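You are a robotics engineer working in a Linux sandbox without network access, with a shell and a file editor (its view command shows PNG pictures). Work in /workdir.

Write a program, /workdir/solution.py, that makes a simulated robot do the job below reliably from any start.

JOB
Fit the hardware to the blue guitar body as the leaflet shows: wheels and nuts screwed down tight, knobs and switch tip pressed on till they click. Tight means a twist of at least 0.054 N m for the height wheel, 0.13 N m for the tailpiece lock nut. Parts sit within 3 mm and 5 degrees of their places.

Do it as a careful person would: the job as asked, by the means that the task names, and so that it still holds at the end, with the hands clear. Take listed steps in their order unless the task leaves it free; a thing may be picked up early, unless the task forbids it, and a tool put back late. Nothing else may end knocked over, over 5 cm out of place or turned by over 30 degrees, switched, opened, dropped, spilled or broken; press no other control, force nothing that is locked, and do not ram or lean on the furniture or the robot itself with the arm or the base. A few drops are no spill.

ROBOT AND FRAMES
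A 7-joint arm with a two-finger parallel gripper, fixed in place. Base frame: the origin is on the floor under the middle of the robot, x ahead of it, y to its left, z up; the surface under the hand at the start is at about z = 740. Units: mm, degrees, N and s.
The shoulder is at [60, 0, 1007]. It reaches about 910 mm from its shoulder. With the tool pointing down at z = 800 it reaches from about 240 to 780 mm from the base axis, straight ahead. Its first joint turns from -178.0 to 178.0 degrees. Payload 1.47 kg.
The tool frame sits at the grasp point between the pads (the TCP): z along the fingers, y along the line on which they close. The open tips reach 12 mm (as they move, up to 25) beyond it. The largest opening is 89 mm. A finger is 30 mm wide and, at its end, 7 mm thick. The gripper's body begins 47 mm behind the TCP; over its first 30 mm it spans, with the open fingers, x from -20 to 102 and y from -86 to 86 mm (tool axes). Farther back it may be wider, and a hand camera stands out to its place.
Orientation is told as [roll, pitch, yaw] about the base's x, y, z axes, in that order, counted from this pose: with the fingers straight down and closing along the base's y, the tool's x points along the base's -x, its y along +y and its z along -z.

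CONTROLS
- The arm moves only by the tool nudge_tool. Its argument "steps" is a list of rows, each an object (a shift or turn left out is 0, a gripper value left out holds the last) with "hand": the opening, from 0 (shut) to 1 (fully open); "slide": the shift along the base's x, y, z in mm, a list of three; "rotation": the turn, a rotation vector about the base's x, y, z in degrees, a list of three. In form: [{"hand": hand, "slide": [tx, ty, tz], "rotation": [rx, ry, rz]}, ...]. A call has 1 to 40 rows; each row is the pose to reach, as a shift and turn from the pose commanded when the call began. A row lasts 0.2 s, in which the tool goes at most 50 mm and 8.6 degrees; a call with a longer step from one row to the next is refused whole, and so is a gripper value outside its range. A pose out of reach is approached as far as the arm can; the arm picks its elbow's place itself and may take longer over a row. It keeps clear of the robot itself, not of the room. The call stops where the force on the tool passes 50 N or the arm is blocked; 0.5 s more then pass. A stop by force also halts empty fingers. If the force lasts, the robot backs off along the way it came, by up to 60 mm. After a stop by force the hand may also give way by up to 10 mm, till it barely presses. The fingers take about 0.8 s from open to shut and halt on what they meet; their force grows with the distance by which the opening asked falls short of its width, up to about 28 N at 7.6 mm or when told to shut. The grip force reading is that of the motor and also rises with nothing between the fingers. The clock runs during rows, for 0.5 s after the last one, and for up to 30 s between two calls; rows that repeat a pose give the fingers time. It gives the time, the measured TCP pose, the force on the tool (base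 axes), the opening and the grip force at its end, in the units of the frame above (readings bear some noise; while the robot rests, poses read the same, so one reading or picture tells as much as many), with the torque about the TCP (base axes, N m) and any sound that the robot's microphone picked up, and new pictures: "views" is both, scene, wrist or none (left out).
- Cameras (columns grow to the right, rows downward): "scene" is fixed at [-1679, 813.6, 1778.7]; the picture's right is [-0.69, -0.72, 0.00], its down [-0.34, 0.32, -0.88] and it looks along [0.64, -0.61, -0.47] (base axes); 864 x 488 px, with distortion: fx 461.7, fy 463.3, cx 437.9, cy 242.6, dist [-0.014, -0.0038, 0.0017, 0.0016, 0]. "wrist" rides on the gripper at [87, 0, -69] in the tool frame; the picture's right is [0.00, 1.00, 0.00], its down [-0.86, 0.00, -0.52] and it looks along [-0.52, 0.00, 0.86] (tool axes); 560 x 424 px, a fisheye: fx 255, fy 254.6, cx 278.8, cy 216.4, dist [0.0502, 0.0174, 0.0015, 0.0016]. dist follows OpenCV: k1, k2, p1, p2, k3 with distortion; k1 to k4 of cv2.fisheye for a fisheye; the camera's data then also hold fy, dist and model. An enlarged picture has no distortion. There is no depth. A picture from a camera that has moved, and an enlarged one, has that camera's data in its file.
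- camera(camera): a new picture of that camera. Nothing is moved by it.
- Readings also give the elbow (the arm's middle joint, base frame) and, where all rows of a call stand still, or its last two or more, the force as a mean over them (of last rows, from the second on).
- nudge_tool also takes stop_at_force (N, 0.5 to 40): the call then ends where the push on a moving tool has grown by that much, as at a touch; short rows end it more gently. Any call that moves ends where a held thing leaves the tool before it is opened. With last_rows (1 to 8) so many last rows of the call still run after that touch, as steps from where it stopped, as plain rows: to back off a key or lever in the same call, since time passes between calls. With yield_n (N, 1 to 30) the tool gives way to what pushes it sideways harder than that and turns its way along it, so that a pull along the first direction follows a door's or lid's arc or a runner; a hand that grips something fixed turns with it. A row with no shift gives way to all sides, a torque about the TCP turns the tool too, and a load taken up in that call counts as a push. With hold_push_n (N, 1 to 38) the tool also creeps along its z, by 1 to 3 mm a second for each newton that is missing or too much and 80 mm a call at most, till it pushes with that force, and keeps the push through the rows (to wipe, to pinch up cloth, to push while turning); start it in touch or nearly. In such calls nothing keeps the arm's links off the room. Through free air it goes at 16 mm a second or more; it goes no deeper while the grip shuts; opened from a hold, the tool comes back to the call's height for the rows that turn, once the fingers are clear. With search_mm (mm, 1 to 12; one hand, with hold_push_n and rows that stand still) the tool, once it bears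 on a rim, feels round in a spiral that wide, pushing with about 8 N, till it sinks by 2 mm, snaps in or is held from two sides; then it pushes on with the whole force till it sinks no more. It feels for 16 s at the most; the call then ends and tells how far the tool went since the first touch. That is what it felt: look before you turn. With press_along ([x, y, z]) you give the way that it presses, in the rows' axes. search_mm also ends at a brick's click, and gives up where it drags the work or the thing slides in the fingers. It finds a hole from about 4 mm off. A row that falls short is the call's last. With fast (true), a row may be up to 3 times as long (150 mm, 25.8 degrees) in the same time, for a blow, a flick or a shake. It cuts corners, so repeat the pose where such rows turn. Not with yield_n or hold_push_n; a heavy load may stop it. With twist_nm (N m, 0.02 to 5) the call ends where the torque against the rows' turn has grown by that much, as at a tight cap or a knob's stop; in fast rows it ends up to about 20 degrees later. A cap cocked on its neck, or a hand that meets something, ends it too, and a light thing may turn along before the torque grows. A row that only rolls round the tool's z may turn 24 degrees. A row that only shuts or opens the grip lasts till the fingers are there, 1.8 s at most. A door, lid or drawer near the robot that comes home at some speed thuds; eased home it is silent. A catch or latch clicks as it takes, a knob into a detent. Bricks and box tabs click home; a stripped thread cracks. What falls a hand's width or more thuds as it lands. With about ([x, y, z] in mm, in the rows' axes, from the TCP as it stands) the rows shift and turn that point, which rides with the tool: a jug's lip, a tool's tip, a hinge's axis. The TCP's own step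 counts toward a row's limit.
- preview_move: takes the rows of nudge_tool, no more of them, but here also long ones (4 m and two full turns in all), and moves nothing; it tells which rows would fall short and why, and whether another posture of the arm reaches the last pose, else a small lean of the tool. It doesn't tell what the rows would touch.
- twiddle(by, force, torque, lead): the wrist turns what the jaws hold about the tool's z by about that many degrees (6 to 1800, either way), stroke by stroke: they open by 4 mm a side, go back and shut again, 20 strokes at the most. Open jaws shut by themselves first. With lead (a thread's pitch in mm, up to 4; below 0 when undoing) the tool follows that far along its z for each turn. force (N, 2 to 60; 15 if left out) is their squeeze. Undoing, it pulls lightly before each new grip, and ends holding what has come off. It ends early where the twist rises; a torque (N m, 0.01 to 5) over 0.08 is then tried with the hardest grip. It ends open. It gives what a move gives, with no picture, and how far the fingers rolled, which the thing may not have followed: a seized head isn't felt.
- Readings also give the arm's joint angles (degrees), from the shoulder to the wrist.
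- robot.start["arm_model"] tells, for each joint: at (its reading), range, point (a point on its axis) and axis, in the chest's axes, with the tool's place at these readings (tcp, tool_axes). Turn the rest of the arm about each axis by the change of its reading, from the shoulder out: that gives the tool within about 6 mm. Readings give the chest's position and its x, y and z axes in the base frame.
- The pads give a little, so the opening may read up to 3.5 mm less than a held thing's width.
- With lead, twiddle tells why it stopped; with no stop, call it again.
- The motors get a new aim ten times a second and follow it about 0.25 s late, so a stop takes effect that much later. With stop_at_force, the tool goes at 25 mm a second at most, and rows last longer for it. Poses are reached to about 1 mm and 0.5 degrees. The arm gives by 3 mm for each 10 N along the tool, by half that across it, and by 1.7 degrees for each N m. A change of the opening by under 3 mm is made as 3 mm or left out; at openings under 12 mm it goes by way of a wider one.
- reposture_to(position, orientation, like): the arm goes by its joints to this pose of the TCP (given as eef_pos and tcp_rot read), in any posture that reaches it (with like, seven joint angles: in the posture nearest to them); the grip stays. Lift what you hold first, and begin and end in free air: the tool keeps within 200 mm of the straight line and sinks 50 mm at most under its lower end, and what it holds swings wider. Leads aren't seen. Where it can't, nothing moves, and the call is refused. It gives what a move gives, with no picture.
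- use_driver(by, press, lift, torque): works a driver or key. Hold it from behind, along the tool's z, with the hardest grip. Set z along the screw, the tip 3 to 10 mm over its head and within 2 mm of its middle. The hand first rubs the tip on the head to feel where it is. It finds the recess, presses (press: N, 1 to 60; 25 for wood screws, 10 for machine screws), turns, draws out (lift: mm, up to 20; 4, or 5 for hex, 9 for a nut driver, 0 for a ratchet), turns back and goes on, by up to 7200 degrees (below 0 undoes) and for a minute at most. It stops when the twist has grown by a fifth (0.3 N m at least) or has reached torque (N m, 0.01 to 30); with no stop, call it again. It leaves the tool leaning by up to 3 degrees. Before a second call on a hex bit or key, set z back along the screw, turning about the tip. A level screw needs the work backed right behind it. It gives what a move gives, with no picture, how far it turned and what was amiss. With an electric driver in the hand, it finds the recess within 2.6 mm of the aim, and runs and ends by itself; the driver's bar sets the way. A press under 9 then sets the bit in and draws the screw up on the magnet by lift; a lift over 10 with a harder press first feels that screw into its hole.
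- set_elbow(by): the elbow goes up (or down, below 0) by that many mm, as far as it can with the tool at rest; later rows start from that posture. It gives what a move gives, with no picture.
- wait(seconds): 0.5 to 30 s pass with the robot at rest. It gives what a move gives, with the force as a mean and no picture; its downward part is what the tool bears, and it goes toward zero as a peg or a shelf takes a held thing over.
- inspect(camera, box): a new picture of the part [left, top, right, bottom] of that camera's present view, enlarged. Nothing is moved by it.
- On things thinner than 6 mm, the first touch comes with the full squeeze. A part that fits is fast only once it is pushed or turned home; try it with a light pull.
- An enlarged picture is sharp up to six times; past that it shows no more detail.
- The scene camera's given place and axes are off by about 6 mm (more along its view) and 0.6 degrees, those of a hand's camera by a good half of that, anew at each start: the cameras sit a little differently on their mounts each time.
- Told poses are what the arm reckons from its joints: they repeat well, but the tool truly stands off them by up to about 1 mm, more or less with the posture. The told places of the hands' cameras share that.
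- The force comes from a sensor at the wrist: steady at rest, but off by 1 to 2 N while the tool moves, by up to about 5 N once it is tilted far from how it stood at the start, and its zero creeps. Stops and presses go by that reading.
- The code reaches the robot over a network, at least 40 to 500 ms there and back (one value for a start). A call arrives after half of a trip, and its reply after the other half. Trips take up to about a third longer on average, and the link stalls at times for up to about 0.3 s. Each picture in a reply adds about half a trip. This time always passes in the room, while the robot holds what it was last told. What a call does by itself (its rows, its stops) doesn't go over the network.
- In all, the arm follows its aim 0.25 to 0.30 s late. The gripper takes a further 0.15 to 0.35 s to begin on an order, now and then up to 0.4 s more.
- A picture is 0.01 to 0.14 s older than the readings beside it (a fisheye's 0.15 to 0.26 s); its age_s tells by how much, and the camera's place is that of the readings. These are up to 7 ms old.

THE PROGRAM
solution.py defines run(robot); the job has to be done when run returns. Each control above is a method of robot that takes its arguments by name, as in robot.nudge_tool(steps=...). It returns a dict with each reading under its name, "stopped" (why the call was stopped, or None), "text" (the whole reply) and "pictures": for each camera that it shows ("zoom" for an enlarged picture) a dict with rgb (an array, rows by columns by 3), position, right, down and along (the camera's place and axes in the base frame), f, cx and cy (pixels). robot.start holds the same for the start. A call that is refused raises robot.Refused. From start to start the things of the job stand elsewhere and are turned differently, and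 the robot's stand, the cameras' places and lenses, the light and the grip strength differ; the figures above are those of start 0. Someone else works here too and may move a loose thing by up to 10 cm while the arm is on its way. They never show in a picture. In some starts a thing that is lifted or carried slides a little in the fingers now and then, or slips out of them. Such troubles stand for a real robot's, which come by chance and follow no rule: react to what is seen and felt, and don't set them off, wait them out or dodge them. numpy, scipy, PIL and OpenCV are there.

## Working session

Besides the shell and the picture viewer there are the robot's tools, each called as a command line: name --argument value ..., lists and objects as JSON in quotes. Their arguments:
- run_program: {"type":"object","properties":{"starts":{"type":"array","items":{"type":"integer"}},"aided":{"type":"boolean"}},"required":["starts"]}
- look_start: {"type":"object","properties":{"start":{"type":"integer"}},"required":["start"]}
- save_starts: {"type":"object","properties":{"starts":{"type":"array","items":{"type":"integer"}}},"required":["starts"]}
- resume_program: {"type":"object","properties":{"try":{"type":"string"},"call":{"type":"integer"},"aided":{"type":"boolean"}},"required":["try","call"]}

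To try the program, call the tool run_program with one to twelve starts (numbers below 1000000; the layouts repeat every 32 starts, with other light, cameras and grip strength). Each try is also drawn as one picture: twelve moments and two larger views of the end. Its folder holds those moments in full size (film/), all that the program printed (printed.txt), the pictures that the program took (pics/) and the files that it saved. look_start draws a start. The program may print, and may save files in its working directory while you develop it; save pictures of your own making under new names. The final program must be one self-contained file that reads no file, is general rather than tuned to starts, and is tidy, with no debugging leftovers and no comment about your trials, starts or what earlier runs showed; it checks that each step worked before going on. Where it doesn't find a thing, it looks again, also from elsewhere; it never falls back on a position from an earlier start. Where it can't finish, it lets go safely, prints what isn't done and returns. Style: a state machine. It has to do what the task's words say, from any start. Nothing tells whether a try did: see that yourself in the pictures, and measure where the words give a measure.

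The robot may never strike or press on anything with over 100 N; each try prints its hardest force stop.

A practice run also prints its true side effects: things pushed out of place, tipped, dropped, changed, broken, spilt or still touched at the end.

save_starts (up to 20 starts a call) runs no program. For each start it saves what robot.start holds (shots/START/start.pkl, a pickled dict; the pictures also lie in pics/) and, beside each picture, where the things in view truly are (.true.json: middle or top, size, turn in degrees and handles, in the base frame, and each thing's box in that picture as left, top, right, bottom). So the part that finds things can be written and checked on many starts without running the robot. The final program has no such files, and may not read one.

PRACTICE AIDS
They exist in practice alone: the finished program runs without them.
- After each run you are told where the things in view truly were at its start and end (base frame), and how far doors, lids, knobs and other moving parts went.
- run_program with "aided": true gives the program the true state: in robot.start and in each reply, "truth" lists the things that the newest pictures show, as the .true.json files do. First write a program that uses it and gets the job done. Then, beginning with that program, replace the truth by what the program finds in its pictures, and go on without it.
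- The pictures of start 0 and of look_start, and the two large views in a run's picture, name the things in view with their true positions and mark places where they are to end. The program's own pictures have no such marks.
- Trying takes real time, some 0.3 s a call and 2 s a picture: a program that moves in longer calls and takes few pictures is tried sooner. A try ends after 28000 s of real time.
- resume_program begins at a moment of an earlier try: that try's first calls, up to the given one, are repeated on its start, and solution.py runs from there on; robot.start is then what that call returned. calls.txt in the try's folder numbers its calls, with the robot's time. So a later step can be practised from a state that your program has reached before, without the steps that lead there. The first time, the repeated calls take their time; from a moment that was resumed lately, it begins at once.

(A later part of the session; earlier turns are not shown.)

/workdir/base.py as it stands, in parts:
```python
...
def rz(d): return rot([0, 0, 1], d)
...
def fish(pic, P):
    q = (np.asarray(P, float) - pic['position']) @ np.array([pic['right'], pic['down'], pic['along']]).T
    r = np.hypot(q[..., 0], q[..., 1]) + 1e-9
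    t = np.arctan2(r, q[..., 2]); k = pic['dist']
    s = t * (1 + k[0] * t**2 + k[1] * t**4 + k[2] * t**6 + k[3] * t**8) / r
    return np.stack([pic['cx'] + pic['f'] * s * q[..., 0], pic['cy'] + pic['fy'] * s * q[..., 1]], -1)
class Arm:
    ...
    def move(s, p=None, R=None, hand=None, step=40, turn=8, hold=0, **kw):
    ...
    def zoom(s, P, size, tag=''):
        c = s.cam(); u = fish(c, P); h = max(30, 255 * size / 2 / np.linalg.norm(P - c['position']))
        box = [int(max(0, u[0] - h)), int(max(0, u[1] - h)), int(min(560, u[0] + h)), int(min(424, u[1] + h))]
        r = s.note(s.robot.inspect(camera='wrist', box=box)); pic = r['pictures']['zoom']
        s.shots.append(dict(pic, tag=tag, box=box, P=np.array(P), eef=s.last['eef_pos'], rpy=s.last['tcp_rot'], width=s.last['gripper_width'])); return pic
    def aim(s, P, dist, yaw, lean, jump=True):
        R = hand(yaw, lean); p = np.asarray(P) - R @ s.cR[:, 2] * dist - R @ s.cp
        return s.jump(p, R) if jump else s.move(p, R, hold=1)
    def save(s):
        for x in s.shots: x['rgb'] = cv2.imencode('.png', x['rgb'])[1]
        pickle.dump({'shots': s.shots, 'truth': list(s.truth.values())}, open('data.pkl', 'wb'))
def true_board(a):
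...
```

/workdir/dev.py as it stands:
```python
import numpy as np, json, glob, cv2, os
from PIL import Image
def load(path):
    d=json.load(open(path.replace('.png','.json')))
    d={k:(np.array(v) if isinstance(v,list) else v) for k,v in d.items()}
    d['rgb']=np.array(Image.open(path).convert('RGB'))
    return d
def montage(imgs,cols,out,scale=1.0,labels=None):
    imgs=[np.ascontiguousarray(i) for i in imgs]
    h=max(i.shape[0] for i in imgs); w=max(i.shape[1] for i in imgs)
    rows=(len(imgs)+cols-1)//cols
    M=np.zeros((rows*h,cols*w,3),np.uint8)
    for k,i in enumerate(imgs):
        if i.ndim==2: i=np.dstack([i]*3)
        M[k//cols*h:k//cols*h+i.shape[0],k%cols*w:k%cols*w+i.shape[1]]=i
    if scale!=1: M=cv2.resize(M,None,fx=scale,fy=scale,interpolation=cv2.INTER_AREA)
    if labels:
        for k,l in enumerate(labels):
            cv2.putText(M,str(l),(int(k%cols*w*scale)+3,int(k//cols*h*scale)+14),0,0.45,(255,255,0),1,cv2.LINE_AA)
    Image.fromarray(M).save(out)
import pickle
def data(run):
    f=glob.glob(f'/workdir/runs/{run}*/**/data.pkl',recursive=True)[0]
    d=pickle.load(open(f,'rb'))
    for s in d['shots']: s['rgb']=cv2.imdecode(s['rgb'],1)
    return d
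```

run_program --starts '[3,9,10,11,12,13,14,15]' --aided true

```text
start 3: the program ran to its end; ended at 27 s after 24 calls; force stops 0; side effects: none; picture: runs/007_start3/film.png
truly, at the start (base frame, mm): gold humbucker middle [624.0, 403.0, 766.0], turned 117.0 degrees; pickup ring middle [486.0, 390.0, 764.0], turned -90.0 degrees; black humbucker middle [634.0, 257.0, 766.0], turned 163.0 degrees; pickup ring middle [486.0, 310.0, 764.0], turned -90.0 degrees; saddle bridge middle [312.0, 428.0, 760.0], turned -149.0 degrees; tailpiece middle [371.0, 320.0, 758.0], turned -90.0 degrees; tailpiece spacer middle [418.0, -290.0, 765.0], turned -90.0 degrees; tailpiece spacer middle [418.0, -345.0, 765.0], turned -90.0 degrees; switch ring middle [386.0, -415.0, 762.0], turned -90.0 degrees; height wheel middle [361.0, -290.0, 764.0], turned -90.0 degrees; tailpiece lock nut middle [615.0, -244.0, 758.0], turned 93.0 degrees; height wheel middle [361.0, -345.0, 764.0], turned -90.0 degrees; tailpiece lock nut middle [305.0, -246.0, 748.0], turned 90.0 degrees; amber speed knob middle [659.0, -306.0, 760.0], turned -23.0 degrees; amber speed knob middle [300.0, -167.0, 753.0], turned -153.0 degrees; black speed knob middle [459.0, -340.0, 760.0], turned -166.0 degrees
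truly, at the end (base frame, mm): gold humbucker middle [624.0, 403.0, 766.0], turned 117.0 degrees; pickup ring middle [486.0, 390.0, 764.0], turned -90.0 degrees; black humbucker middle [634.0, 257.0, 766.0], turned 163.0 degrees; pickup ring middle [486.0, 310.0, 764.0], turned -90.0 degrees; saddle bridge middle [312.0, 428.0, 760.0], turned -149.0 degrees; tailpiece middle [371.0, 320.0, 758.0], turned -90.0 degrees; tailpiece spacer middle [418.0, -345.0, 765.0], turned -90.0 degrees; switch ring middle [386.0, -415.0, 762.0], turned -90.0 degrees; tailpiece lock nut middle [615.0, -244.0, 758.0], turned 93.0 degrees; height wheel middle [361.0, -345.0, 764.0], turned -90.0 degrees; tailpiece lock nut middle [305.0, -246.0, 748.0], turned 90.0 degrees; amber speed knob middle [659.0, -306.0, 760.0], turned -23.0 degrees; amber speed knob middle [300.0, -167.0, 753.0], turned -153.0 degrees; black speed knob middle [459.0, -340.0, 760.0], turned -166.0 degrees; black speed knob middle [585.0, -332.0, 760.0], turned 6.0 degrees; switch tip middle [379.0, -473.0, 745.0], turned 51.0 degrees

start 9: the program ran to its end; ended at 22 s after 21 calls; force stops 0; side effects: none; picture: runs/007_start9/film.png
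truly, at the start (base frame, mm): gold humbucker middle [633.0, 501.0, 766.0], turned 73.0 degrees; pickup ring middle [486.0, 490.0, 764.0], turned -90.0 degrees; black humbucker middle [613.0, 364.0, 766.0], turned -109.0 degrees; pickup ring middle [486.0, 410.0, 764.0], turned -90.0 degrees; saddle bridge middle [530.0, 575.0, 746.0], turned 122.0 degrees; tailpiece middle [371.0, 420.0, 758.0], turned -90.0 degrees; tailpiece spacer middle [418.0, -190.0, 765.0], turned -90.0 degrees; tailpiece spacer middle [418.0, -245.0, 765.0], turned -90.0 degrees; switch ring middle [386.0, -315.0, 762.0], turned -90.0 degrees; height wheel middle [361.0, -190.0, 764.0], turned -90.0 degrees; height wheel middle [361.0, -245.0, 764.0], turned -90.0 degrees; tailpiece lock nut middle [316.0, -246.0, 758.0], turned 99.0 degrees; amber speed knob middle [691.0, -208.0, 747.0], turned -167.0 degrees; amber speed knob middle [645.0, -160.0, 760.0], turned -167.0 degrees; black speed knob middle [457.0, -229.0, 760.0], turned -151.0 degrees; black speed knob middle [341.0, -154.0, 760.0], turned -177.0 degrees
truly, at the end (base frame, mm): gold humbucker middle [633.0, 501.0, 766.0], turned 73.0 degrees; pickup ring middle [486.0, 490.0, 764.0], turned -90.0 degrees; black humbucker middle [613.0, 364.0, 766.0], turned -109.0 degrees; pickup ring middle [486.0, 410.0, 764.0], turned -90.0 degrees; saddle bridge middle [530.0, 575.0, 746.0], turned 122.0 degrees; tailpiece middle [371.0, 420.0, 758.0], turned -90.0 degrees; tailpiece spacer middle [418.0, -245.0, 765.0], turned -90.0 degrees; switch ring middle [386.0, -315.0, 762.0], turned -90.0 degrees; tailpiece lock nut middle [679.0, -33.0, 745.0], turned -46.0 degrees; amber speed knob middle [691.0, -208.0, 747.0],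 turned -167.0 degrees; amber speed knob middle [645.0, -160.0, 760.0], turned -167.0 degrees; black speed knob middle [457.0, -229.0, 760.0], turned -151.0 degrees; black speed knob middle [341.0, -154.0, 760.0], turned -177.0 degrees; guitar hardware leaflet middle [820.0, 8.0, 873.0], turned -85.0 degrees; guitar body middle [485.0, 84.0, 788.0], turned -90.0 degrees; body work board middle [486.0, 85.0, 752.0], turned -90.0 degrees
refused 220 -130

start 10: the program ran to its end; ended at 24 s after 21 calls; force stops 0; side effects: none; picture: runs/007_start10/film.png
truly, at the start (base frame, mm): gold humbucker middle [585.0, 503.0, 762.0], turned 63.0 degrees; pickup ring middle [486.0, 440.0, 764.0], turned -90.0 degrees; black humbucker middle [601.0, 360.0, 766.0], turned -90.0 degrees; pickup ring middle [486.0, 360.0, 764.0], turned -90.0 degrees; saddle bridge middle [315.0, 493.0, 757.0], turned 61.0 degrees; tailpiece middle [345.0, 389.0, 758.0], turned 136.0 degrees; tailpiece spacer middle [418.0, -240.0, 765.0], turned -90.0 degrees; tailpiece spacer middle [418.0, -295.0, 765.0], turned -90.0 degrees; switch ring middle [386.0, -365.0, 762.0], turned -90.0 degrees; height wheel middle [361.0, -240.0, 764.0], turned -90.0 degrees; tailpiece lock nut middle [485.0, -285.0, 758.0], turned 44.0 degrees; height wheel middle [361.0, -295.0, 764.0], turned -90.0 degrees; tailpiece lock nut middle [326.0, -283.0, 758.0], turned -49.0 degrees; amber speed knob middle [300.0, -170.0, 753.0], turned 140.0 degrees; amber speed knob middle [657.0, -263.0, 760.0], turned 136.0 degrees; black speed knob middle [597.0, -294.0, 760.0], turned 113.0 degrees
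truly, at the end (base frame, mm): gold humbucker middle [585.0, 503.0, 762.0], turned 63.0 degrees; pickup ring middle [486.0, 440.0, 764.0], turned -90.0 degrees; black humbucker middle [601.0, 360.0, 766.0], turned -90.0 degrees; pickup ring middle [486.0, 360.0, 764.0], turned -90.0 degrees; saddle bridge middle [315.0, 493.0, 757.0], turned 61.0 degrees; tailpiece middle [345.0, 389.0, 758.0], turned 136.0 degrees; tailpiece spacer middle [418.0, -295.0, 765.0], turned -90.0 degrees; switch ring middle [386.0, -365.0, 762.0], turned -90.0 degrees; tailpiece lock nut middle [485.0, -285.0, 758.0], turned 44.0 degrees; tailpiece lock nut middle [326.0, -283.0, 758.0], turned -49.0 degrees; amber speed knob middle [300.0, -170.0, 753.0], turned 140.0 degrees; amber speed knob middle [657.0, -263.0, 760.0], turned 136.0 degrees; black speed knob middle [597.0, -294.0, 760.0], turned 113.0 degrees; black speed knob middle [674.0, -127.0, 752.0], turned -76.0 degrees; switch tip middle [522.0, -410.0, 758.0], turned -38.0 degrees; guitar hardware leaflet middle [810.0, -55.0, 873.0], turned -93.0 degrees
refused 220 -130

start 11: the program ran to its end; ended at 22 s after 24 calls; force stops 0; side effects: none; picture: runs/007_start11/film.png
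truly, at the start (base frame, mm): gold humbucker middle [327.0, 301.0, 766.0], turned -164.0 degrees; pickup ring middle [436.0, 340.0, 764.0], turned -90.0 degrees; black humbucker middle [566.0, 247.0, 766.0], turned 2.0 degrees; pickup ring middle [436.0, 260.0, 764.0], turned -90.0 degrees; saddle bridge middle [334.0, 397.0, 747.0], turned 89.0 degrees; tailpiece middle [575.0, 401.0, 745.0], turned 99.0 degrees; tailpiece spacer middle [368.0, -340.0, 765.0], turned -90.0 degrees; tailpiece spacer middle [368.0, -395.0, 765.0], turned -90.0 degrees; switch ring middle [336.0, -465.0, 762.0], turned -90.0 degrees; height wheel middle [311.0, -340.0, 764.0], turned -90.0 degrees; tailpiece lock nut middle [443.0, -346.0, 758.0], turned 147.0 degrees; height wheel middle [311.0, -395.0, 764.0], turned -90.0 degrees; tailpiece lock nut middle [426.0, -395.0, 758.0], turned -90.0 degrees; amber speed knob middle [490.0, -311.0, 760.0], turned -67.0 degrees; amber speed knob middle [624.0, -218.0, 747.0], turned -154.0 degrees; black speed knob middle [628.0, -332.0, 747.0], turned -62.0 degrees
truly, at the end (base frame, mm): gold humbucker middle [327.0, 301.0, 766.0], turned -164.0 degrees; pickup ring middle [436.0, 340.0, 764.0], turned -90.0 degrees; black humbucker middle [566.0, 247.0, 766.0], turned 2.0 degrees; pickup ring middle [436.0, 260.0, 764.0], turned -90.0 degrees; saddle bridge middle [334.0, 397.0, 747.0], turned 89.0 degrees; tailpiece middle [575.0, 401.0, 745.0], turned 99.0 degrees; tailpiece spacer middle [368.0, -395.0, 765.0], turned -90.0 degrees; switch ring middle [336.0, -465.0, 762.0], turned -90.0 degrees; tailpiece lock nut middle [443.0, -346.0, 758.0], turned 147.0 degrees; tailpiece lock nut middle [426.0, -395.0, 758.0], turned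 -90.0 degrees; amber speed knob middle [490.0, -311.0, 760.0], turned -67.0 degrees; amber speed knob middle [624.0, -218.0, 747.0], turned -154.0 degrees; black speed knob middle [628.0, -332.0, 747.0], turned -62.0 degrees; black speed knob middle [489.0, -358.0, 760.0], turned -131.0 degrees; switch tip middle [322.0, -524.0, 745.0], turned -12.0 degrees; guitar hardware leaflet middle [766.0, -116.0, 873.0], turned -89.0 degrees

start 12: the program ran to its end; ended at 28 s after 24 calls; force stops 0; side effects: none; picture: runs/007_start12/film.png
truly, at the start (base frame, mm): gold humbucker middle [527.0, 368.0, 766.0], turned -156.0 degrees; pickup ring middle [436.0, 340.0, 764.0], turned -90.0 degrees; black humbucker middle [551.0, 260.0, 766.0], turned -90.0 degrees; pickup ring middle [436.0, 260.0, 764.0], turned -90.0 degrees; saddle bridge middle [319.0, 354.0, 760.0], turned 31.0 degrees; tailpiece middle [321.0, 270.0, 758.0], turned -90.0 degrees; tailpiece spacer middle [368.0, -340.0, 765.0], turned -90.0 degrees; tailpiece spacer middle [368.0, -395.0, 765.0], turned -90.0 degrees; switch ring middle [336.0, -465.0, 762.0], turned -90.0 degrees; height wheel middle [311.0, -340.0, 764.0], turned -90.0 degrees; tailpiece lock nut middle [326.0, -305.0, 758.0], turned 107.0 degrees; height wheel middle [311.0, -395.0, 764.0], turned -90.0 degrees; tailpiece lock nut middle [437.0, -385.0, 758.0], turned -40.0 degrees; amber speed knob middle [274.0, -402.0, 760.0], turned -1.0 degrees; amber speed knob middle [407.0, -332.0, 760.0], turned -46.0 degrees; black speed knob middle [455.0, -315.0, 760.0], turned -117.0 degrees
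truly, at the end (base frame, mm): gold humbucker middle [527.0, 368.0, 766.0], turned -156.0 degrees; pickup ring middle [436.0, 340.0, 764.0], turned -90.0 degrees; black humbucker middle [551.0, 260.0, 766.0], turned -90.0 degrees; pickup ring middle [436.0, 260.0, 764.0], turned -90.0 degrees; saddle bridge middle [319.0, 354.0, 760.0], turned 31.0 degrees; tailpiece middle [321.0, 270.0, 758.0], turned -90.0 degrees; tailpiece spacer middle [368.0, -395.0, 765.0], turned -90.0 degrees; switch ring middle [336.0, -465.0, 762.0], turned -90.0 degrees; tailpiece lock nut middle [437.0, -385.0, 758.0], turned -40.0 degrees; amber speed knob middle [274.0, -402.0, 760.0], turned -1.0 degrees; amber speed knob middle [407.0, -332.0, 760.0], turned -46.0 degrees; black speed knob middle [455.0, -315.0, 760.0], turned -117.0 degrees; black speed knob middle [624.0, -173.0, 747.0], turned -66.0 degrees; switch tip middle [375.0, -431.0, 758.0], turned -95.0 degrees; guitar hardware leaflet middle [771.0, -201.0, 873.0], turned -88.0 degrees; guitar body middle [435.0, -66.0, 788.0], turned -90.0 degrees

start 13: the program ran to its end; ended at 23 s after 21 calls; force stops 0; side effects: none; picture: runs/007_start13/film.png
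truly, at the start (base frame, mm): gold humbucker middle [755.0, 458.0, 760.0], turned 97.0 degrees; pickup ring middle [586.0, 390.0, 764.0], turned -90.0 degrees; black humbucker middle [628.0, 240.0, 766.0], turned 71.0 degrees; pickup ring middle [586.0, 310.0, 764.0], turned -90.0 degrees; saddle bridge middle [685.0, 424.0, 760.0], turned -163.0 degrees; tailpiece middle [390.0, 240.0, 745.0], turned -1.0 degrees; tailpiece spacer middle [518.0, -290.0, 765.0], turned -90.0 degrees; tailpiece spacer middle [518.0, -345.0, 765.0], turned -90.0 degrees; switch ring middle [486.0, -415.0, 762.0], turned -90.0 degrees; height wheel middle [461.0, -290.0, 764.0], turned -90.0 degrees; tailpiece lock nut middle [398.0, -356.0, 745.0], turned 172.0 degrees; height wheel middle [461.0, -345.0, 764.0], turned -90.0 degrees; tailpiece lock nut middle [505.0, -254.0, 758.0], turned -145.0 degrees; amber speed knob middle [575.0, -283.0, 760.0], turned 175.0 degrees; amber speed knob middle [737.0, -295.0, 760.0], turned -81.0 degrees; black speed knob middle [733.0, -250.0, 760.0], turned -12.0 degrees
truly, at the end (base frame, mm): gold humbucker middle [755.0, 458.0, 760.0], turned 97.0 degrees; pickup ring middle [586.0, 390.0, 764.0], turned -90.0 degrees; black humbucker middle [628.0, 240.0, 766.0], turned 71.0 degrees; pickup ring middle [586.0, 310.0, 764.0], turned -90.0 degrees; saddle bridge middle [685.0, 424.0, 760.0], turned -163.0 degrees; tailpiece middle [390.0, 240.0, 745.0], turned -1.0 degrees; tailpiece spacer middle [518.0, -345.0, 765.0], turned -90.0 degrees; switch ring middle [486.0, -415.0, 762.0], turned -90.0 degrees; amber speed knob middle [575.0, -283.0, 760.0], turned 175.0 degrees; amber speed knob middle [737.0, -295.0, 760.0], turned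 -81.0 degrees; black speed knob middle [733.0, -250.0, 760.0], turned -12.0 degrees; black speed knob middle [627.0, -344.0, 760.0], turned -59.0 degrees; switch tip middle [463.0, -479.0, 745.0], turned 115.0 degrees; guitar hardware leaflet middle [881.0, -75.0, 873.0], turned -91.0 degrees; guitar body middle [585.0, -16.0, 788.0], turned -90.0 degrees; body work board middle [586.0, -15.0, 752.0], turned -90.0 degrees
refused 400 100

start 14: the program ran to its end; ended at 22 s after 24 calls; force stops 0; side effects: none; picture: runs/007_start14/film.png
truly, at the start (base frame, mm): gold humbucker middle [645.0, 405.0, 761.0], turned -77.0 degrees; pickup ring middle [486.0, 340.0, 764.0], turned -90.0 degrees; black humbucker middle [596.0, 190.0, 766.0], turned -53.0 degrees; pickup ring middle [486.0, 260.0, 764.0], turned -90.0 degrees; saddle bridge middle [337.0, 395.0, 757.0], turned -48.0 degrees; tailpiece middle [371.0, 270.0, 758.0], turned -90.0 degrees; tailpiece spacer middle [418.0, -340.0, 765.0], turned -90.0 degrees; tailpiece spacer middle [418.0, -395.0, 765.0], turned -90.0 degrees; switch ring middle [386.0, -465.0, 762.0], turned -90.0 degrees; height wheel middle [361.0, -340.0, 764.0], turned -90.0 degrees; tailpiece lock nut middle [299.0, -165.0, 748.0], turned -93.0 degrees; height wheel middle [361.0, -395.0, 764.0], turned -90.0 degrees; tailpiece lock nut middle [559.0, -392.0, 758.0], turned -108.0 degrees; amber speed knob middle [677.0, -292.0, 747.0], turned 106.0 degrees; amber speed knob middle [322.0, -354.0, 760.0], turned -160.0 degrees; black speed knob middle [516.0, -383.0, 760.0], turned 26.0 degrees
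truly, at the end (base frame, mm): gold humbucker middle [645.0, 405.0, 761.0], turned -77.0 degrees; pickup ring middle [486.0, 340.0, 764.0], turned -90.0 degrees; black humbucker middle [596.0, 190.0, 766.0], turned -53.0 degrees; pickup ring middle [486.0, 260.0, 764.0], turned -90.0 degrees; saddle bridge middle [337.0, 395.0, 757.0], turned -48.0 degrees; tailpiece middle [371.0, 270.0, 758.0], turned -90.0 degrees; tailpiece spacer middle [418.0, -395.0, 765.0], turned -90.0 degrees; switch ring middle [386.0, -465.0, 762.0], turned -90.0 degrees; tailpiece lock nut middle [559.0, -392.0, 758.0], turned -108.0 degrees; amber speed knob middle [677.0, -292.0, 747.0], turned 106.0 degrees; amber speed knob middle [322.0, -354.0, 760.0], turned -160.0 degrees; black speed knob middle [516.0, -383.0, 760.0], turned 26.0 degrees; black speed knob middle [625.0, -334.0, 760.0], turned 51.0 degrees; guitar hardware leaflet middle [820.0, -158.0, 873.0], turned -94.0 degrees; guitar body middle [485.0, -66.0, 788.0], turned -90.0 degrees; body work board middle [486.0, -65.0, 752.0], turned -90.0 degrees

start 15: the program ran to its end; ended at 23 s after 21 calls; force stops 0; side effects: none; picture: runs/007_start15/film.png
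truly, at the start (base frame, mm): gold humbucker middle [230.0, 823.0, 759.0], turned 143.0 degrees; pickup ring middle [174.0, 655.0, 764.0], turned -45.0 degrees; black humbucker middle [141.0, 507.0, 766.0], turned -127.0 degrees; pickup ring middle [231.0, 598.0, 764.0], turned -45.0 degrees; saddle bridge middle [59.0, 580.0, 760.0], turned -2.0 degrees; tailpiece middle [101.0, 453.0, 749.0], turned 39.0 degrees; switch ring middle [672.0, 15.0, 762.0], turned -45.0 degrees; tailpiece lock nut middle [571.0, 24.0, 758.0], turned -164.0 degrees; amber speed knob middle [717.0, 374.0, 753.0], turned -111.0 degrees; amber speed knob middle [675.0, 230.0, 760.0], turned -48.0 degrees; black speed knob middle [773.0, 285.0, 760.0], turned -39.0 degrees; black speed knob middle [700.0, 167.0, 760.0], turned -29.0 degrees
truly, at the end (base frame, mm): gold humbucker middle [230.0, 823.0, 759.0], turned 143.0 degrees; pickup ring middle [174.0, 655.0, 764.0], turned -45.0 degrees; black humbucker middle [141.0, 507.0, 766.0], turned -127.0 degrees; pickup ring middle [231.0, 598.0, 764.0], turned -45.0 degrees; saddle bridge middle [59.0, 580.0, 760.0], turned -2.0 degrees; tailpiece middle [101.0, 453.0, 749.0], turned 39.0 degrees; tailpiece spacer middle [646.0, 87.0, 765.0], turned -45.0 degrees; switch ring middle [672.0, 15.0, 762.0], turned -45.0 degrees; tailpiece lock nut middle [571.0, 24.0, 758.0], turned -164.0 degrees; tailpiece lock nut middle [654.0, 122.0, 758.0], turned -79.0 degrees; amber speed knob middle [717.0, 374.0, 753.0], turned -111.0 degrees; amber speed knob middle [675.0, 230.0, 760.0], turned -48.0 degrees; black speed knob middle [773.0, 285.0, 760.0], turned -39.0 degrees; black speed knob middle [700.0, 167.0, 760.0], turned -29.0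 degrees; switch tip middle [702.0, 76.0, 758.0], turned -111.0 degrees; guitar hardware leaflet middle [767.0, 529.0, 873.0], turned -45.0 degrees
refused 400 100
```

```bash
cd /workdir; cat > st.py <<'E'
from dev import *
from base import rz
for i in range(16):
    d=data(f'00[67]_start{i}/')
    b=[t for t in d['truth'] if t['name']=='board'][0]
    o=[]
    for t in sorted(d['truth'],key=lambda t:t['name']):
        if t['name'] in ('board','height wheel','pickup ring','tailpiece spacer','switch ring','body work board'): continue
        q=rz(-b['yaw'])[:2,:2]@(np.array(t['centre'][:2])-b['centre'])
        n={'amber speed knob':'A','black speed knob':'K','black humbucker':'BH','gold humbucker':'GH','saddle bridge':'BR','tailpiece':'TP','tailpiece lock nut':'N','switch tip':'TIP','guitar hardware leaflet':'L','guitar body':'G'}[t['name']]
        o.append(f"{n}({q[0]:.0f},{q[1]:.0f},{t['centre'][2]-740:.0f}"+(f" T{t['tilt']}" if t['tilt'] and n!='L' else '')+(f" y{(t['yaw']-b['yaw']):.0f}" if n in 'L' else '')+')')
        if n in('TIP','L') and i==0: print(t)
    print(i,np.round(b['centre']),b['yaw'],' '.join(o))
E
python3 st.py
```

```text
Traceback (most recent call last):
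  File "/workdir/st.py", line 4, in <module>
    d=data(f'00[67]_start{i}/')
  File "/workdir/dev.py", line 23, in data
    f=glob.glob(f'/workdir/runs/{run}*/**/data.pkl',recursive=True)[0]
      ~~~~~~~~~~~~~~~~~~~~~~~~~~~~~~~~~~~~~~~~~~~~~~~~~~~~~~~~~~~~~^^^
IndexError: list index out of range
```

```bash
cd /workdir; ls runs | tr '\n' ' '; sed -i "s#f=glob.glob(f'/workdir/runs/{run}\*/\*\*/data.pkl',recursive=True)\[0\]#f=sorted(glob.glob(f'/workdir/runs/{run}/data.pkl' if 'start' in run else f'/workdir/runs/{run}*/data.pkl'))[-1]#" dev.py; sed -i "s#start{i}/'#start{i}'#" st.py; python3 st.py
```

```text
002_start1 003_start12 004_start12 005_start3 006_start0 006_start1 006_start2 006_start4 006_start5 006_start6 006_start7 006_start8 007_start10 007_start11 007_start12 007_start13 007_start14 007_start15 007_start3 007_start9 {'name': 'guitar hardware leaflet', 'centre': [655.0, 505.0, 873.0], 'size': [420.0, 193.0, 265.0], 'yaw': -43.0, 'tilt': 0, 'foot_top_z': [740.0, 1005.0]}
{'name': 'switch tip', 'centre': [699.0, 26.0, 745.0], 'size': [10.0, 9.0, 16.0], 'yaw': 24.0, 'tilt': 89, 'foot_top_z': [740.0, 749.0]}
0 [354. 333.] -45.0 A(329,15,20) A(267,-25,20) BH(-300,94,26) K(331,147,20) K(242,193,12 T90) GH(-414,102,26) G(0,-0,48) L(91,335,133 y2) BR(-382,-130,20) TIP(461,27,5 T89) TP(-464,-53,5) N(261,-170,18) N(241,-64,18)
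1 [425. 404.] -45.0 A(243,92,20) A(329,28,20) BH(-250,14,26) K(217,193,7) K(335,-19,20) GH(-405,115,26) G(0,-0,48) L(96,334,133 y-1) BR(-463,-164,7) TIP(413,-188,5 T89) TP(-370,-147,18) N(246,-185,9 T42) N(260,184,5)
2 [460. 368.] -45.0 A(215,194,7) A(99,194,7) BH(-254,90,26) K(243,103,20) K(298,42,20) GH(-465,-82,23 T16) G(1,-1,48) L(128,332,133 y2) BR(-426,-161,20) TIP(409,-148,18 T89) TP(-400,153,18) N(309,158,18) N(297,96,18)
3 [486. -15.] -90.0 A(291,173,20) A(152,-186,13 T43) BH(-272,148,26) K(325,-27,20) K(317,99,20) GH(-418,138,26) BR(-443,-174,20) TIP(458,-107,5 T88) TP(-335,-115,18) N(229,129,18) N(231,-181,8 T90)
4 [460. 298.] -45.0 A(293,-188,13 T39) A(131,193,7) BH(-321,150,26) K(291,-29,20) K(239,48,20) GH(-421,134,26) G(1,-1,48) L(70,320,133 y0) BR(-447,-130,20) TIP(433,-169,18 T89) TP(-338,-140,18) N(221,193,5) N(299,75,18)
5 [319. 369.] -45.0 A(324,79,20) A(184,-185,14 T46) BH(-247,41,26) K(273,184,14 T43) K(285,137,20) GH(-342,145,26) G(1,-1,48) L(56,336,133 y0) BR(-152,-192,7) TP(-371,-140,18) N(324,27,18) N(280,-187,5)
6 [425. 263.] -45.0 A(285,92,20) A(341,-13,20) BH(-252,146,26) K(242,122,20) K(223,191,7) GH(-405,115,26) G(1,-1,48) L(94,326,133 y-2) BR(-472,70,14 T15) TIP(466,46,5 T89) TP(-432,-116,18) N(223,-204,5 T180) N(109,-205,5 T180)Traceback (most recent call last):
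  File "/workdir/st.py", line 10, in <module>
    n={'amber speed knob':'A','black speed knob':'K','black humbucker':'BH','gold humbucker':'GH','saddle bridge':'BR','tailpiece':'TP','tailpiece lock nut':'N','switch tip':'TIP','guitar hardware leaflet':'L','guitar body':'G'}[t['name']]
      ~~~~~~~~~~~~~~~~~~~~~~~~~~~~~~~~~~~~~~~~~~~~~~~~~~~~~~~~~~~~~~~~~~~~~~~~~~~~~~~~~~~~~~~~~~~~~~~~~~~~~~~~~~~~~~~~~~~~~~~~~~~~~~~~~~~~~~~~~~~~~~~~~~~~~~~~~~~~~~~~~~~~~~~~~~~~~~~~~~~~~~~~~~~~~~~~~~~~~~~~~~~~~~~~~~~~~~~~~~~~~~^^^^^^^^^^^
KeyError: 'flannel'
```

```bash
cd /workdir; sed -i "s/'guitar body':'G'}\[t\['name'\]\]/'guitar body':'G'}.get(t['name'],t['name'])/; s/range(16)/range(7,16)/" st.py; python3 st.py; python3 -c "
from dev import *
d=data('006_start7')
print([t for t in d['truth'] if t['name'] in('flannel','guitar body')])"
```

```text
[{'name': 'guitar body', 'centre': [390.0, 296.0, 788.0], 'size': [414.0, 310.0, 70.0], 'yaw': -45.0, 'tilt': 0, 'foot_top_z': [753.0, 823.0]}, {'name': 'flannel', 'centre': [376.0, 706.0, 760.0], 'corners': [[265.0, 708.0, 758.0], [467.0, 622.0, 754.0], [485.0, 759.0, 766.0], [357.0, 823.0, 741.0]], 'top_z': 796.0, 'own_corners': [[300.0, 775.0, 741.0], [335.0, 654.0, 742.0], [467.0, 622.0, 754.0], [357.0, 823.0, 741.0]], 'lies_open': 0.3}]Traceback (most recent call last):
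  File "/workdir/st.py", line 11, in <module>
    o.append(f"{n}({q[0]:.0f},{q[1]:.0f},{t['centre'][2]-740:.0f}"+(f" T{t['tilt']}" if t['tilt'] and n!='L' else '')+(f" y{(t['yaw']-b['yaw']):.0f}" if n in 'L' else '')+')')
                                                                                        ~^^^^^^^^
KeyError: 'tilt'
```

```bash
cd /workdir; sed -i "s/if t\['tilt'\] and/if t.get('tilt') and/" st.py; python3 st.py
```

```text
7 [390. 298.] -45.0 A(267,163,20) A(243,-190,7) BH(-256,144,26) K(278,94,20) K(337,160,20) flannel(-298,279,20) GH(-437,170,26) G(1,-1,48) L(93,330,133 y5) BR(-376,123,20) TIP(473,25,5 T89) TP(-472,-143,13 T13) N(326,67,18) N(232,-31,18)
8 [354. 333.] -45.0 A(334,114,20) A(285,-3,20) BH(-316,159,26) K(314,58,20) K(235,45,20) GH(-465,133,23 T16) G(0,-0,48) L(92,312,133 y-5) BR(-280,-191,7) TIP(400,19,18 T89) TP(-400,-142,18) N(231,-149,18) N(330,-186,5)
9 [486.  85.] -90.0 A(293,205,7 T180) A(245,159,20) BH(-279,127,26) K(314,-29,20) K(239,-145,20) GH(-416,147,26) G(1,-1,48) L(77,334,133 y5) BR(-490,44,6 T90) TP(-335,-115,18) N(331,-170,18) N(118,193,5)
10 [486.  35.] -90.0 A(205,-186,13 T47) A(298,171,20) BH(-325,115,26) K(329,111,20) K(162,188,12 T89) GH(-468,99,22 T17) L(90,324,133 y-3) BR(-458,-171,17 T27) TIP(445,36,18 T89) TP(-354,-141,18) N(320,-1,18) N(318,-160,18)
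11 [436. -65.] -90.0 A(246,54,20) A(153,188,7) BH(-312,130,26) K(267,192,7) K(293,53,20) GH(-366,-109,26) L(51,330,133 y1) BR(-462,-102,7) TIP(459,-114,5 T89) TP(-466,139,5) N(281,7,18) N(330,-10,18)
12 [436. -65.] -90.0 A(337,-162,20) A(267,-29,20) BH(-325,115,26) K(250,19,20) K(108,188,7) GH(-433,91,26) G(1,-1,48) L(136,335,133 y2) BR(-419,-117,20) TIP(366,-61,18 T89) TP(-335,-115,18) N(240,-110,18) N(320,1,18)
13 [586. -15.] -90.0 A(268,-11,20) A(280,151,20) BH(-255,42,26) K(235,147,20) K(329,41,20) GH(-473,169,20 T24) G(1,-1,48) L(60,295,133 y-1) BR(-439,99,20) TIP(464,-123,5 T88) TP(-255,-196,5) N(341,-188,5) N(239,-81,18)
14 [486. -65.] -90.0 A(227,191,7) A(289,-164,20) BH(-255,110,26) K(318,30,20) K(269,139,20) care kit work board(170,30,-164) GH(-470,159,21 T34) G(1,-1,48) L(93,334,133 y-4) BR(-460,-149,17 T20) TP(-335,-115,18) N(100,-187,8 T90) N(327,73,18)
15 [460. 369.] -45.0 A(178,186,13 T47) A(250,54,20) BH(-323,-128,26) K(280,162,20) K(312,27,20) GH(-484,159,19 T90) L(104,331,133 y0) BR(-433,-134,20) TIP(378,-36,18 T89) TP(-313,-194,9 T90) N(322,-165,18) N(312,-37,18)
```

```bash
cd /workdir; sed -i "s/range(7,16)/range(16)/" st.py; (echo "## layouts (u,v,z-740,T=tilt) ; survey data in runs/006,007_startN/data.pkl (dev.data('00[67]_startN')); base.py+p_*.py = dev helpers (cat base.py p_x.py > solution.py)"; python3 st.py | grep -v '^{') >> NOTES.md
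cat > p_close.py <<'E'
def run(robot):
    a = Arm(robot)
    c, yaw = true_board(a)
    B = lambda u, v, z: np.r_[c + rz(yaw)[:2, :2] @ [u, v], z]
    a.move(hand=0, hold=1)
    def look(P, size, tag, views):
        for dist, y, lean in views:
            try:
                a.aim(P, dist, yaw + y, lean); a.move(hold=1); a.zoom(P, size, tag)
            except robot.Refused as e: print('refused', tag, y, lean)
    V2 = [(190, 90, 31), (200, 30, -20)]
    for uv, z, sz, tag in (((275,-125),762,45,'wheel'), ((330,-68),762,45,'spacer'), ((400,-100),760,50,'sring'), ((400,-25),760,45,'peg'),
                   ((320,1),758,45,'nut'), ((337,-162),760,45,'amber'), ((250,19),760,45,'black'), ((366,-61),758,45,'tip')):
        look(B(*uv, z), sz, tag, V2)
    V3 = [(220, 90, 31), (220, 160, -20)]
    for uv, z, sz, tag in (((-405,0),762,120,'ring'), ((-325,115),766,110,'bh'), ((-433,91),766,110,'gh'), ((-419,-117),760,110,'bridge'), ((-335,-115),758,120,'tail')):
        look(B(*uv, z), sz, tag, V3)
    a.save()
E
cat base.py p_close.py > solution.py
```

```text
(no output)
```

run_program --starts '[12]' --aided true

```text
start 12: the program ran to its end; ended at 112 s after 75 calls; force stops 0; side effects: none; picture: runs/008_start12/film.png
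truly, at the start (base frame, mm): gold humbucker middle [527.0, 368.0, 766.0], turned -156.0 degrees; pickup ring middle [436.0, 340.0, 764.0], turned -90.0 degrees; black humbucker middle [551.0, 260.0, 766.0], turned -90.0 degrees; pickup ring middle [436.0, 260.0, 764.0], turned -90.0 degrees; saddle bridge middle [319.0, 354.0, 760.0], turned 31.0 degrees; tailpiece middle [321.0, 270.0, 758.0], turned -90.0 degrees; tailpiece spacer middle [368.0, -340.0, 765.0], turned -90.0 degrees; tailpiece spacer middle [368.0, -395.0, 765.0], turned -90.0 degrees; switch ring middle [336.0, -465.0, 762.0], turned -90.0 degrees; height wheel middle [311.0, -340.0, 764.0], turned -90.0 degrees; tailpiece lock nut middle [326.0, -305.0, 758.0], turned 107.0 degrees; height wheel middle [311.0, -395.0, 764.0], turned -90.0 degrees; tailpiece lock nut middle [437.0, -385.0, 758.0], turned -40.0 degrees; amber speed knob middle [274.0, -402.0, 760.0], turned -1.0 degrees; amber speed knob middle [407.0, -332.0, 760.0], turned -46.0 degrees; black speed knob middle [455.0, -315.0, 760.0], turned -117.0 degrees
truly, at the end (base frame, mm): gold humbucker middle [527.0, 368.0, 766.0], turned -156.0 degrees; pickup ring middle [436.0, 340.0, 764.0], turned -90.0 degrees; black humbucker middle [551.0, 260.0, 766.0], turned -90.0 degrees; pickup ring middle [436.0, 260.0, 764.0], turned -90.0 degrees; saddle bridge middle [319.0, 354.0, 760.0], turned 31.0 degrees; tailpiece middle [321.0, 270.0, 758.0], turned -90.0 degrees; switch ring middle [336.0, -465.0, 762.0], turned -90.0 degrees; amber speed knob middle [274.0, -402.0, 760.0], turned -1.0 degrees; amber speed knob middle [407.0, -332.0, 760.0], turned -46.0 degrees; black speed knob middle [455.0, -315.0, 760.0], turned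 -117.0 degrees; black speed knob middle [624.0, -173.0, 747.0], turned -66.0 degrees; flannel middle [715.0, 234.0, 760.0], its own corners [[710.0, 336.0, 741.0], [649.0, 226.0, 742.0], [720.0, 109.0, 754.0], [785.0, 330.0, 741.0]], 30% lying open; body work board middle [436.0, -65.0, 752.0], turned -90.0 degrees; guitar body middle [435.0, -66.0, 788.0], turned -90.0 degrees
refused peg 30 -20
refused gh 160 -20
```

```bash
cd /workdir; python3 -c "
from dev import *
S=data('008')['shots']
montage([s['rgb'] for s in S[:16]],4,'/tmp/a.png',0.7,[s['tag'] for s in S[:16]])
montage([s['rgb'] for s in S[16:]],4,'/tmp/b.png',0.85,[s['tag'] for s in S[16:]])
print([(round(s['f']),s['box']) for s in S[:4]])
"
```

```text
[(2089, [248, 185, 309, 246]), (2089, [248, 186, 308, 246]), (2089, [248, 186, 308, 246]), (2089, [248, 186, 308, 246])]
```

View /tmp/a.png

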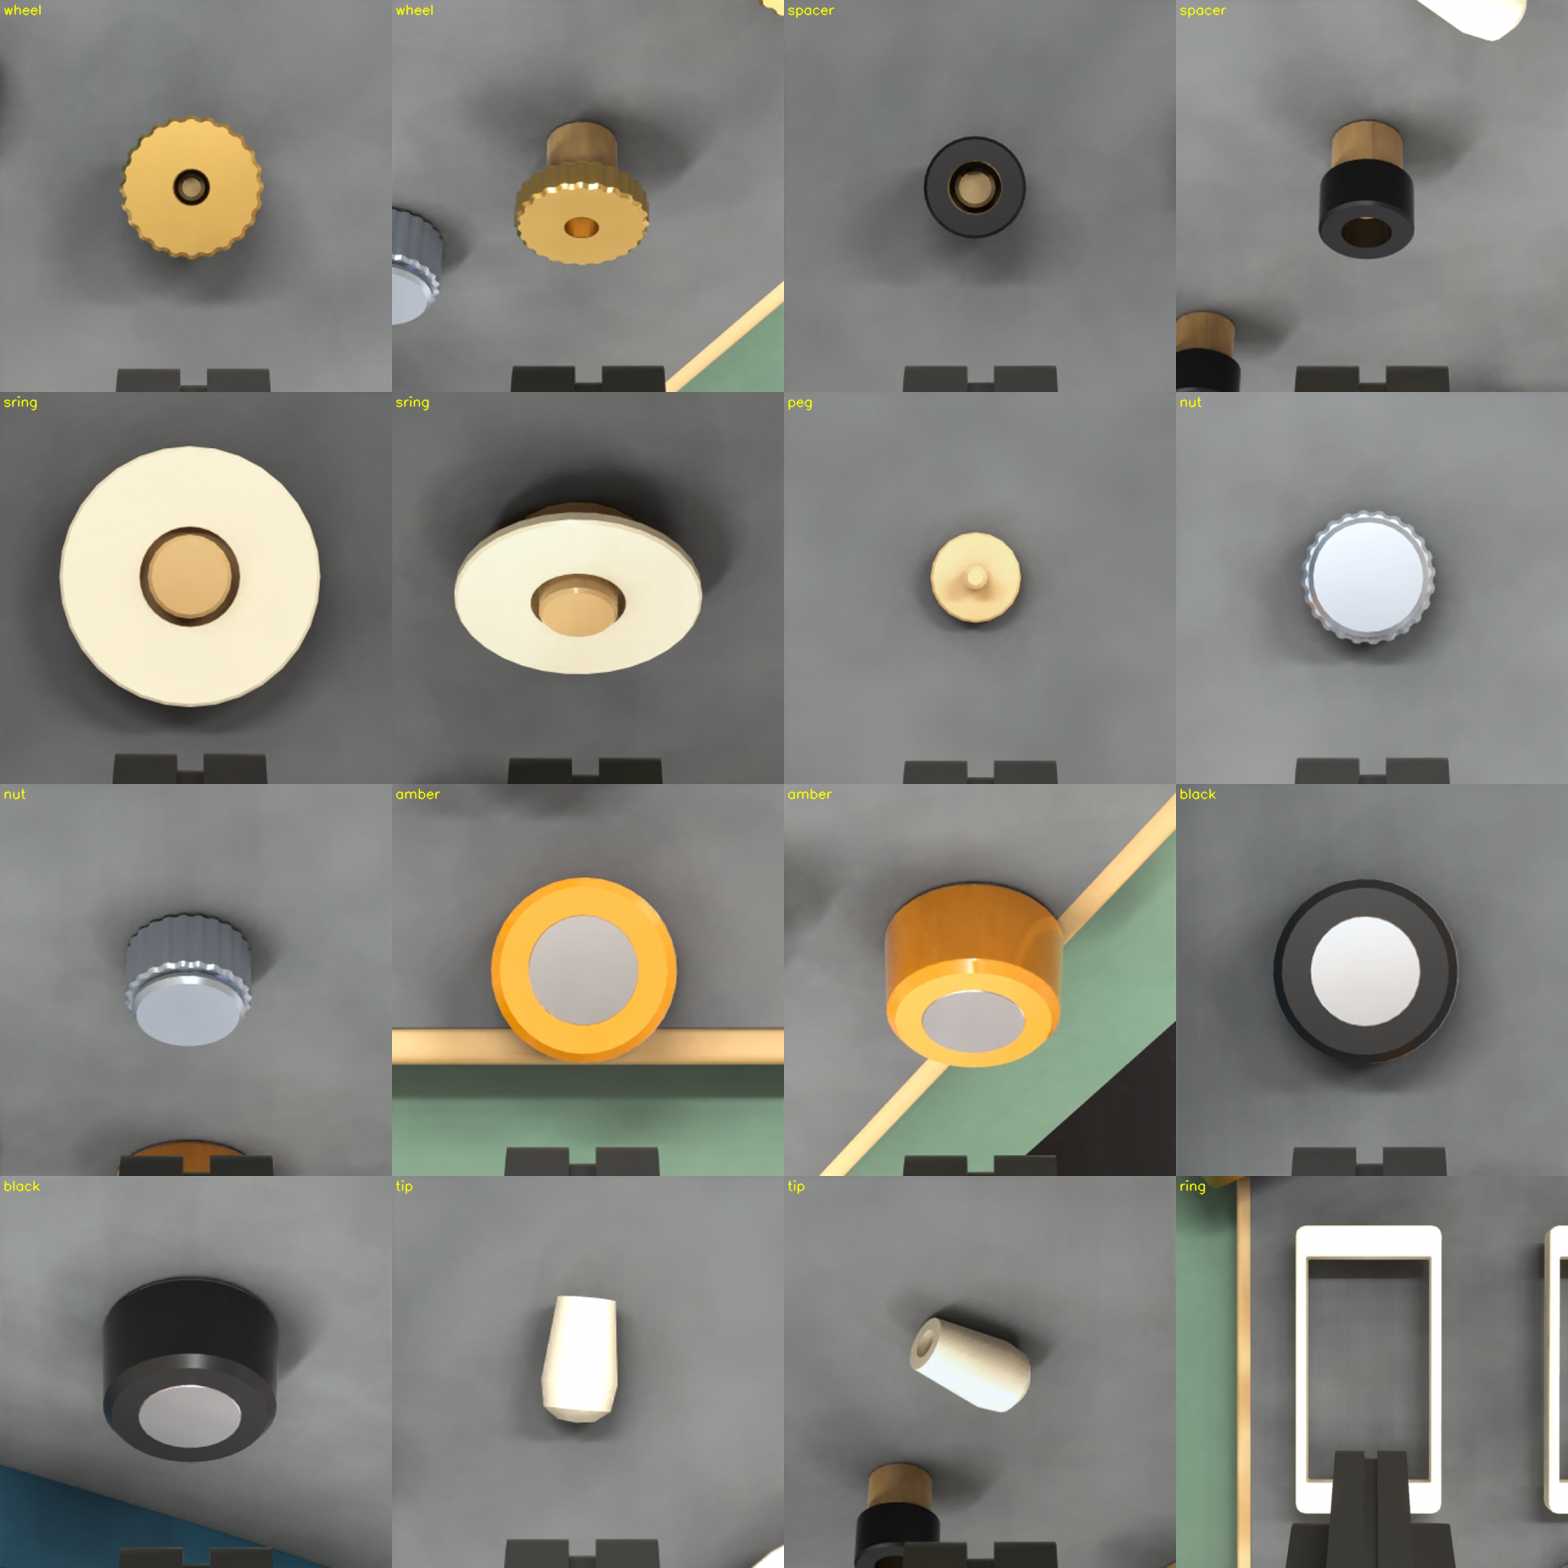

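View /tmp/b.png

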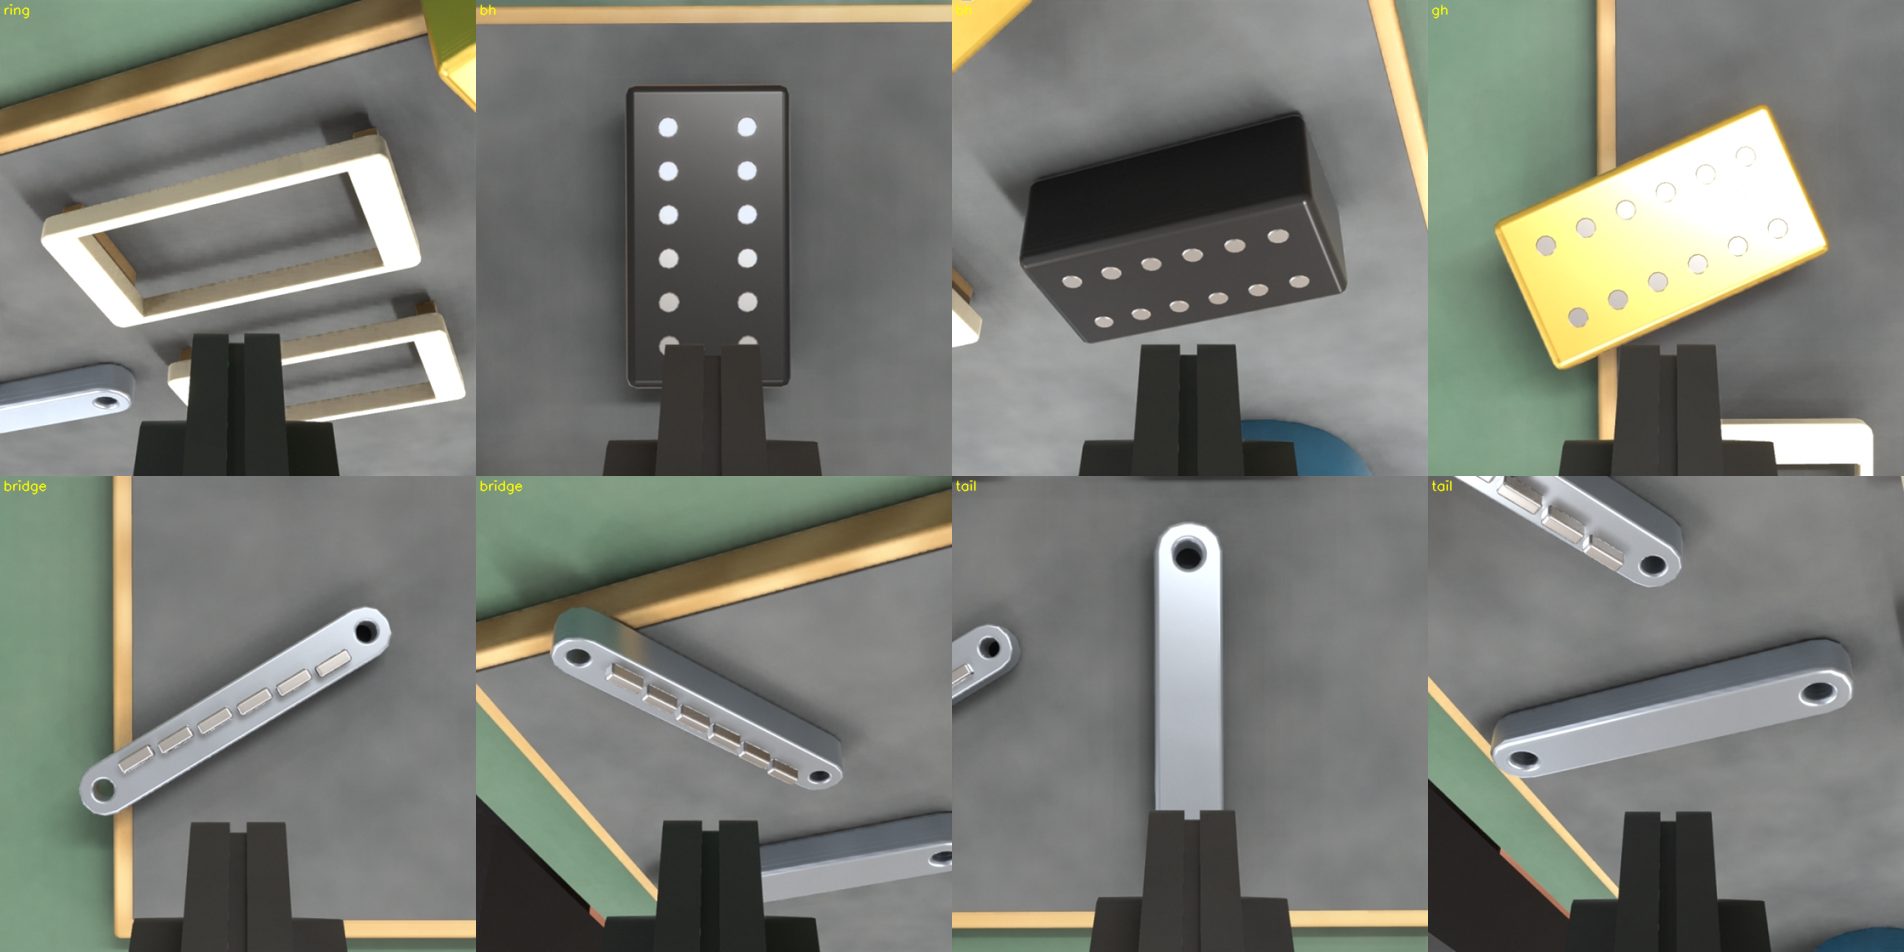

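```bash
cd /workdir
python3 - <<'E'
from dev import *
from base import rz
d=data('007_start12'); s=[x for x in d['shots'] if x['tag']=='tile'][1]
b=[t for t in d['truth'] if t['name']=='board'][0]
def ortho(s,c,yaw,u0,u1,v0,v1,z,res):
    U,V=np.meshgrid(np.arange(u0,u1,res),np.arange(v1,v0,-res))
    P=np.dstack([U,V,np.full_like(U,z)])@rz(yaw).T+np.r_[c,0]
    q=(P-s['position'])@np.array([s['right'],s['down'],s['along']]).T
    return cv2.remap(s['rgb'],(s['cx']+s['f']*q[...,0]/q[...,2]).astype('f4'),(s['cy']+s['f']*q[...,1]/q[...,2]).astype('f4'),cv2.INTER_CUBIC)
o=ortho(s,b['centre'],b['yaw'],-220.,220,-200,160,798,0.5)
for u in range(-200,221,50): cv2.line(o,((u+220)*2,0),((u+220)*2,8),(255,0,0)); cv2.putText(o,str(u),((u+220)*2,20),0,.4,(255,0,0))
for v in range(-200,161,50): cv2.line(o,(0,(160-v)*2),(8,(160-v)*2),(255,0,0)); cv2.putText(o,str(v),(10,(160-v)*2),0,.4,(255,0,0))
Image.fromarray(o).save('/tmp/a.png')
E
```

```text
(no output)
```

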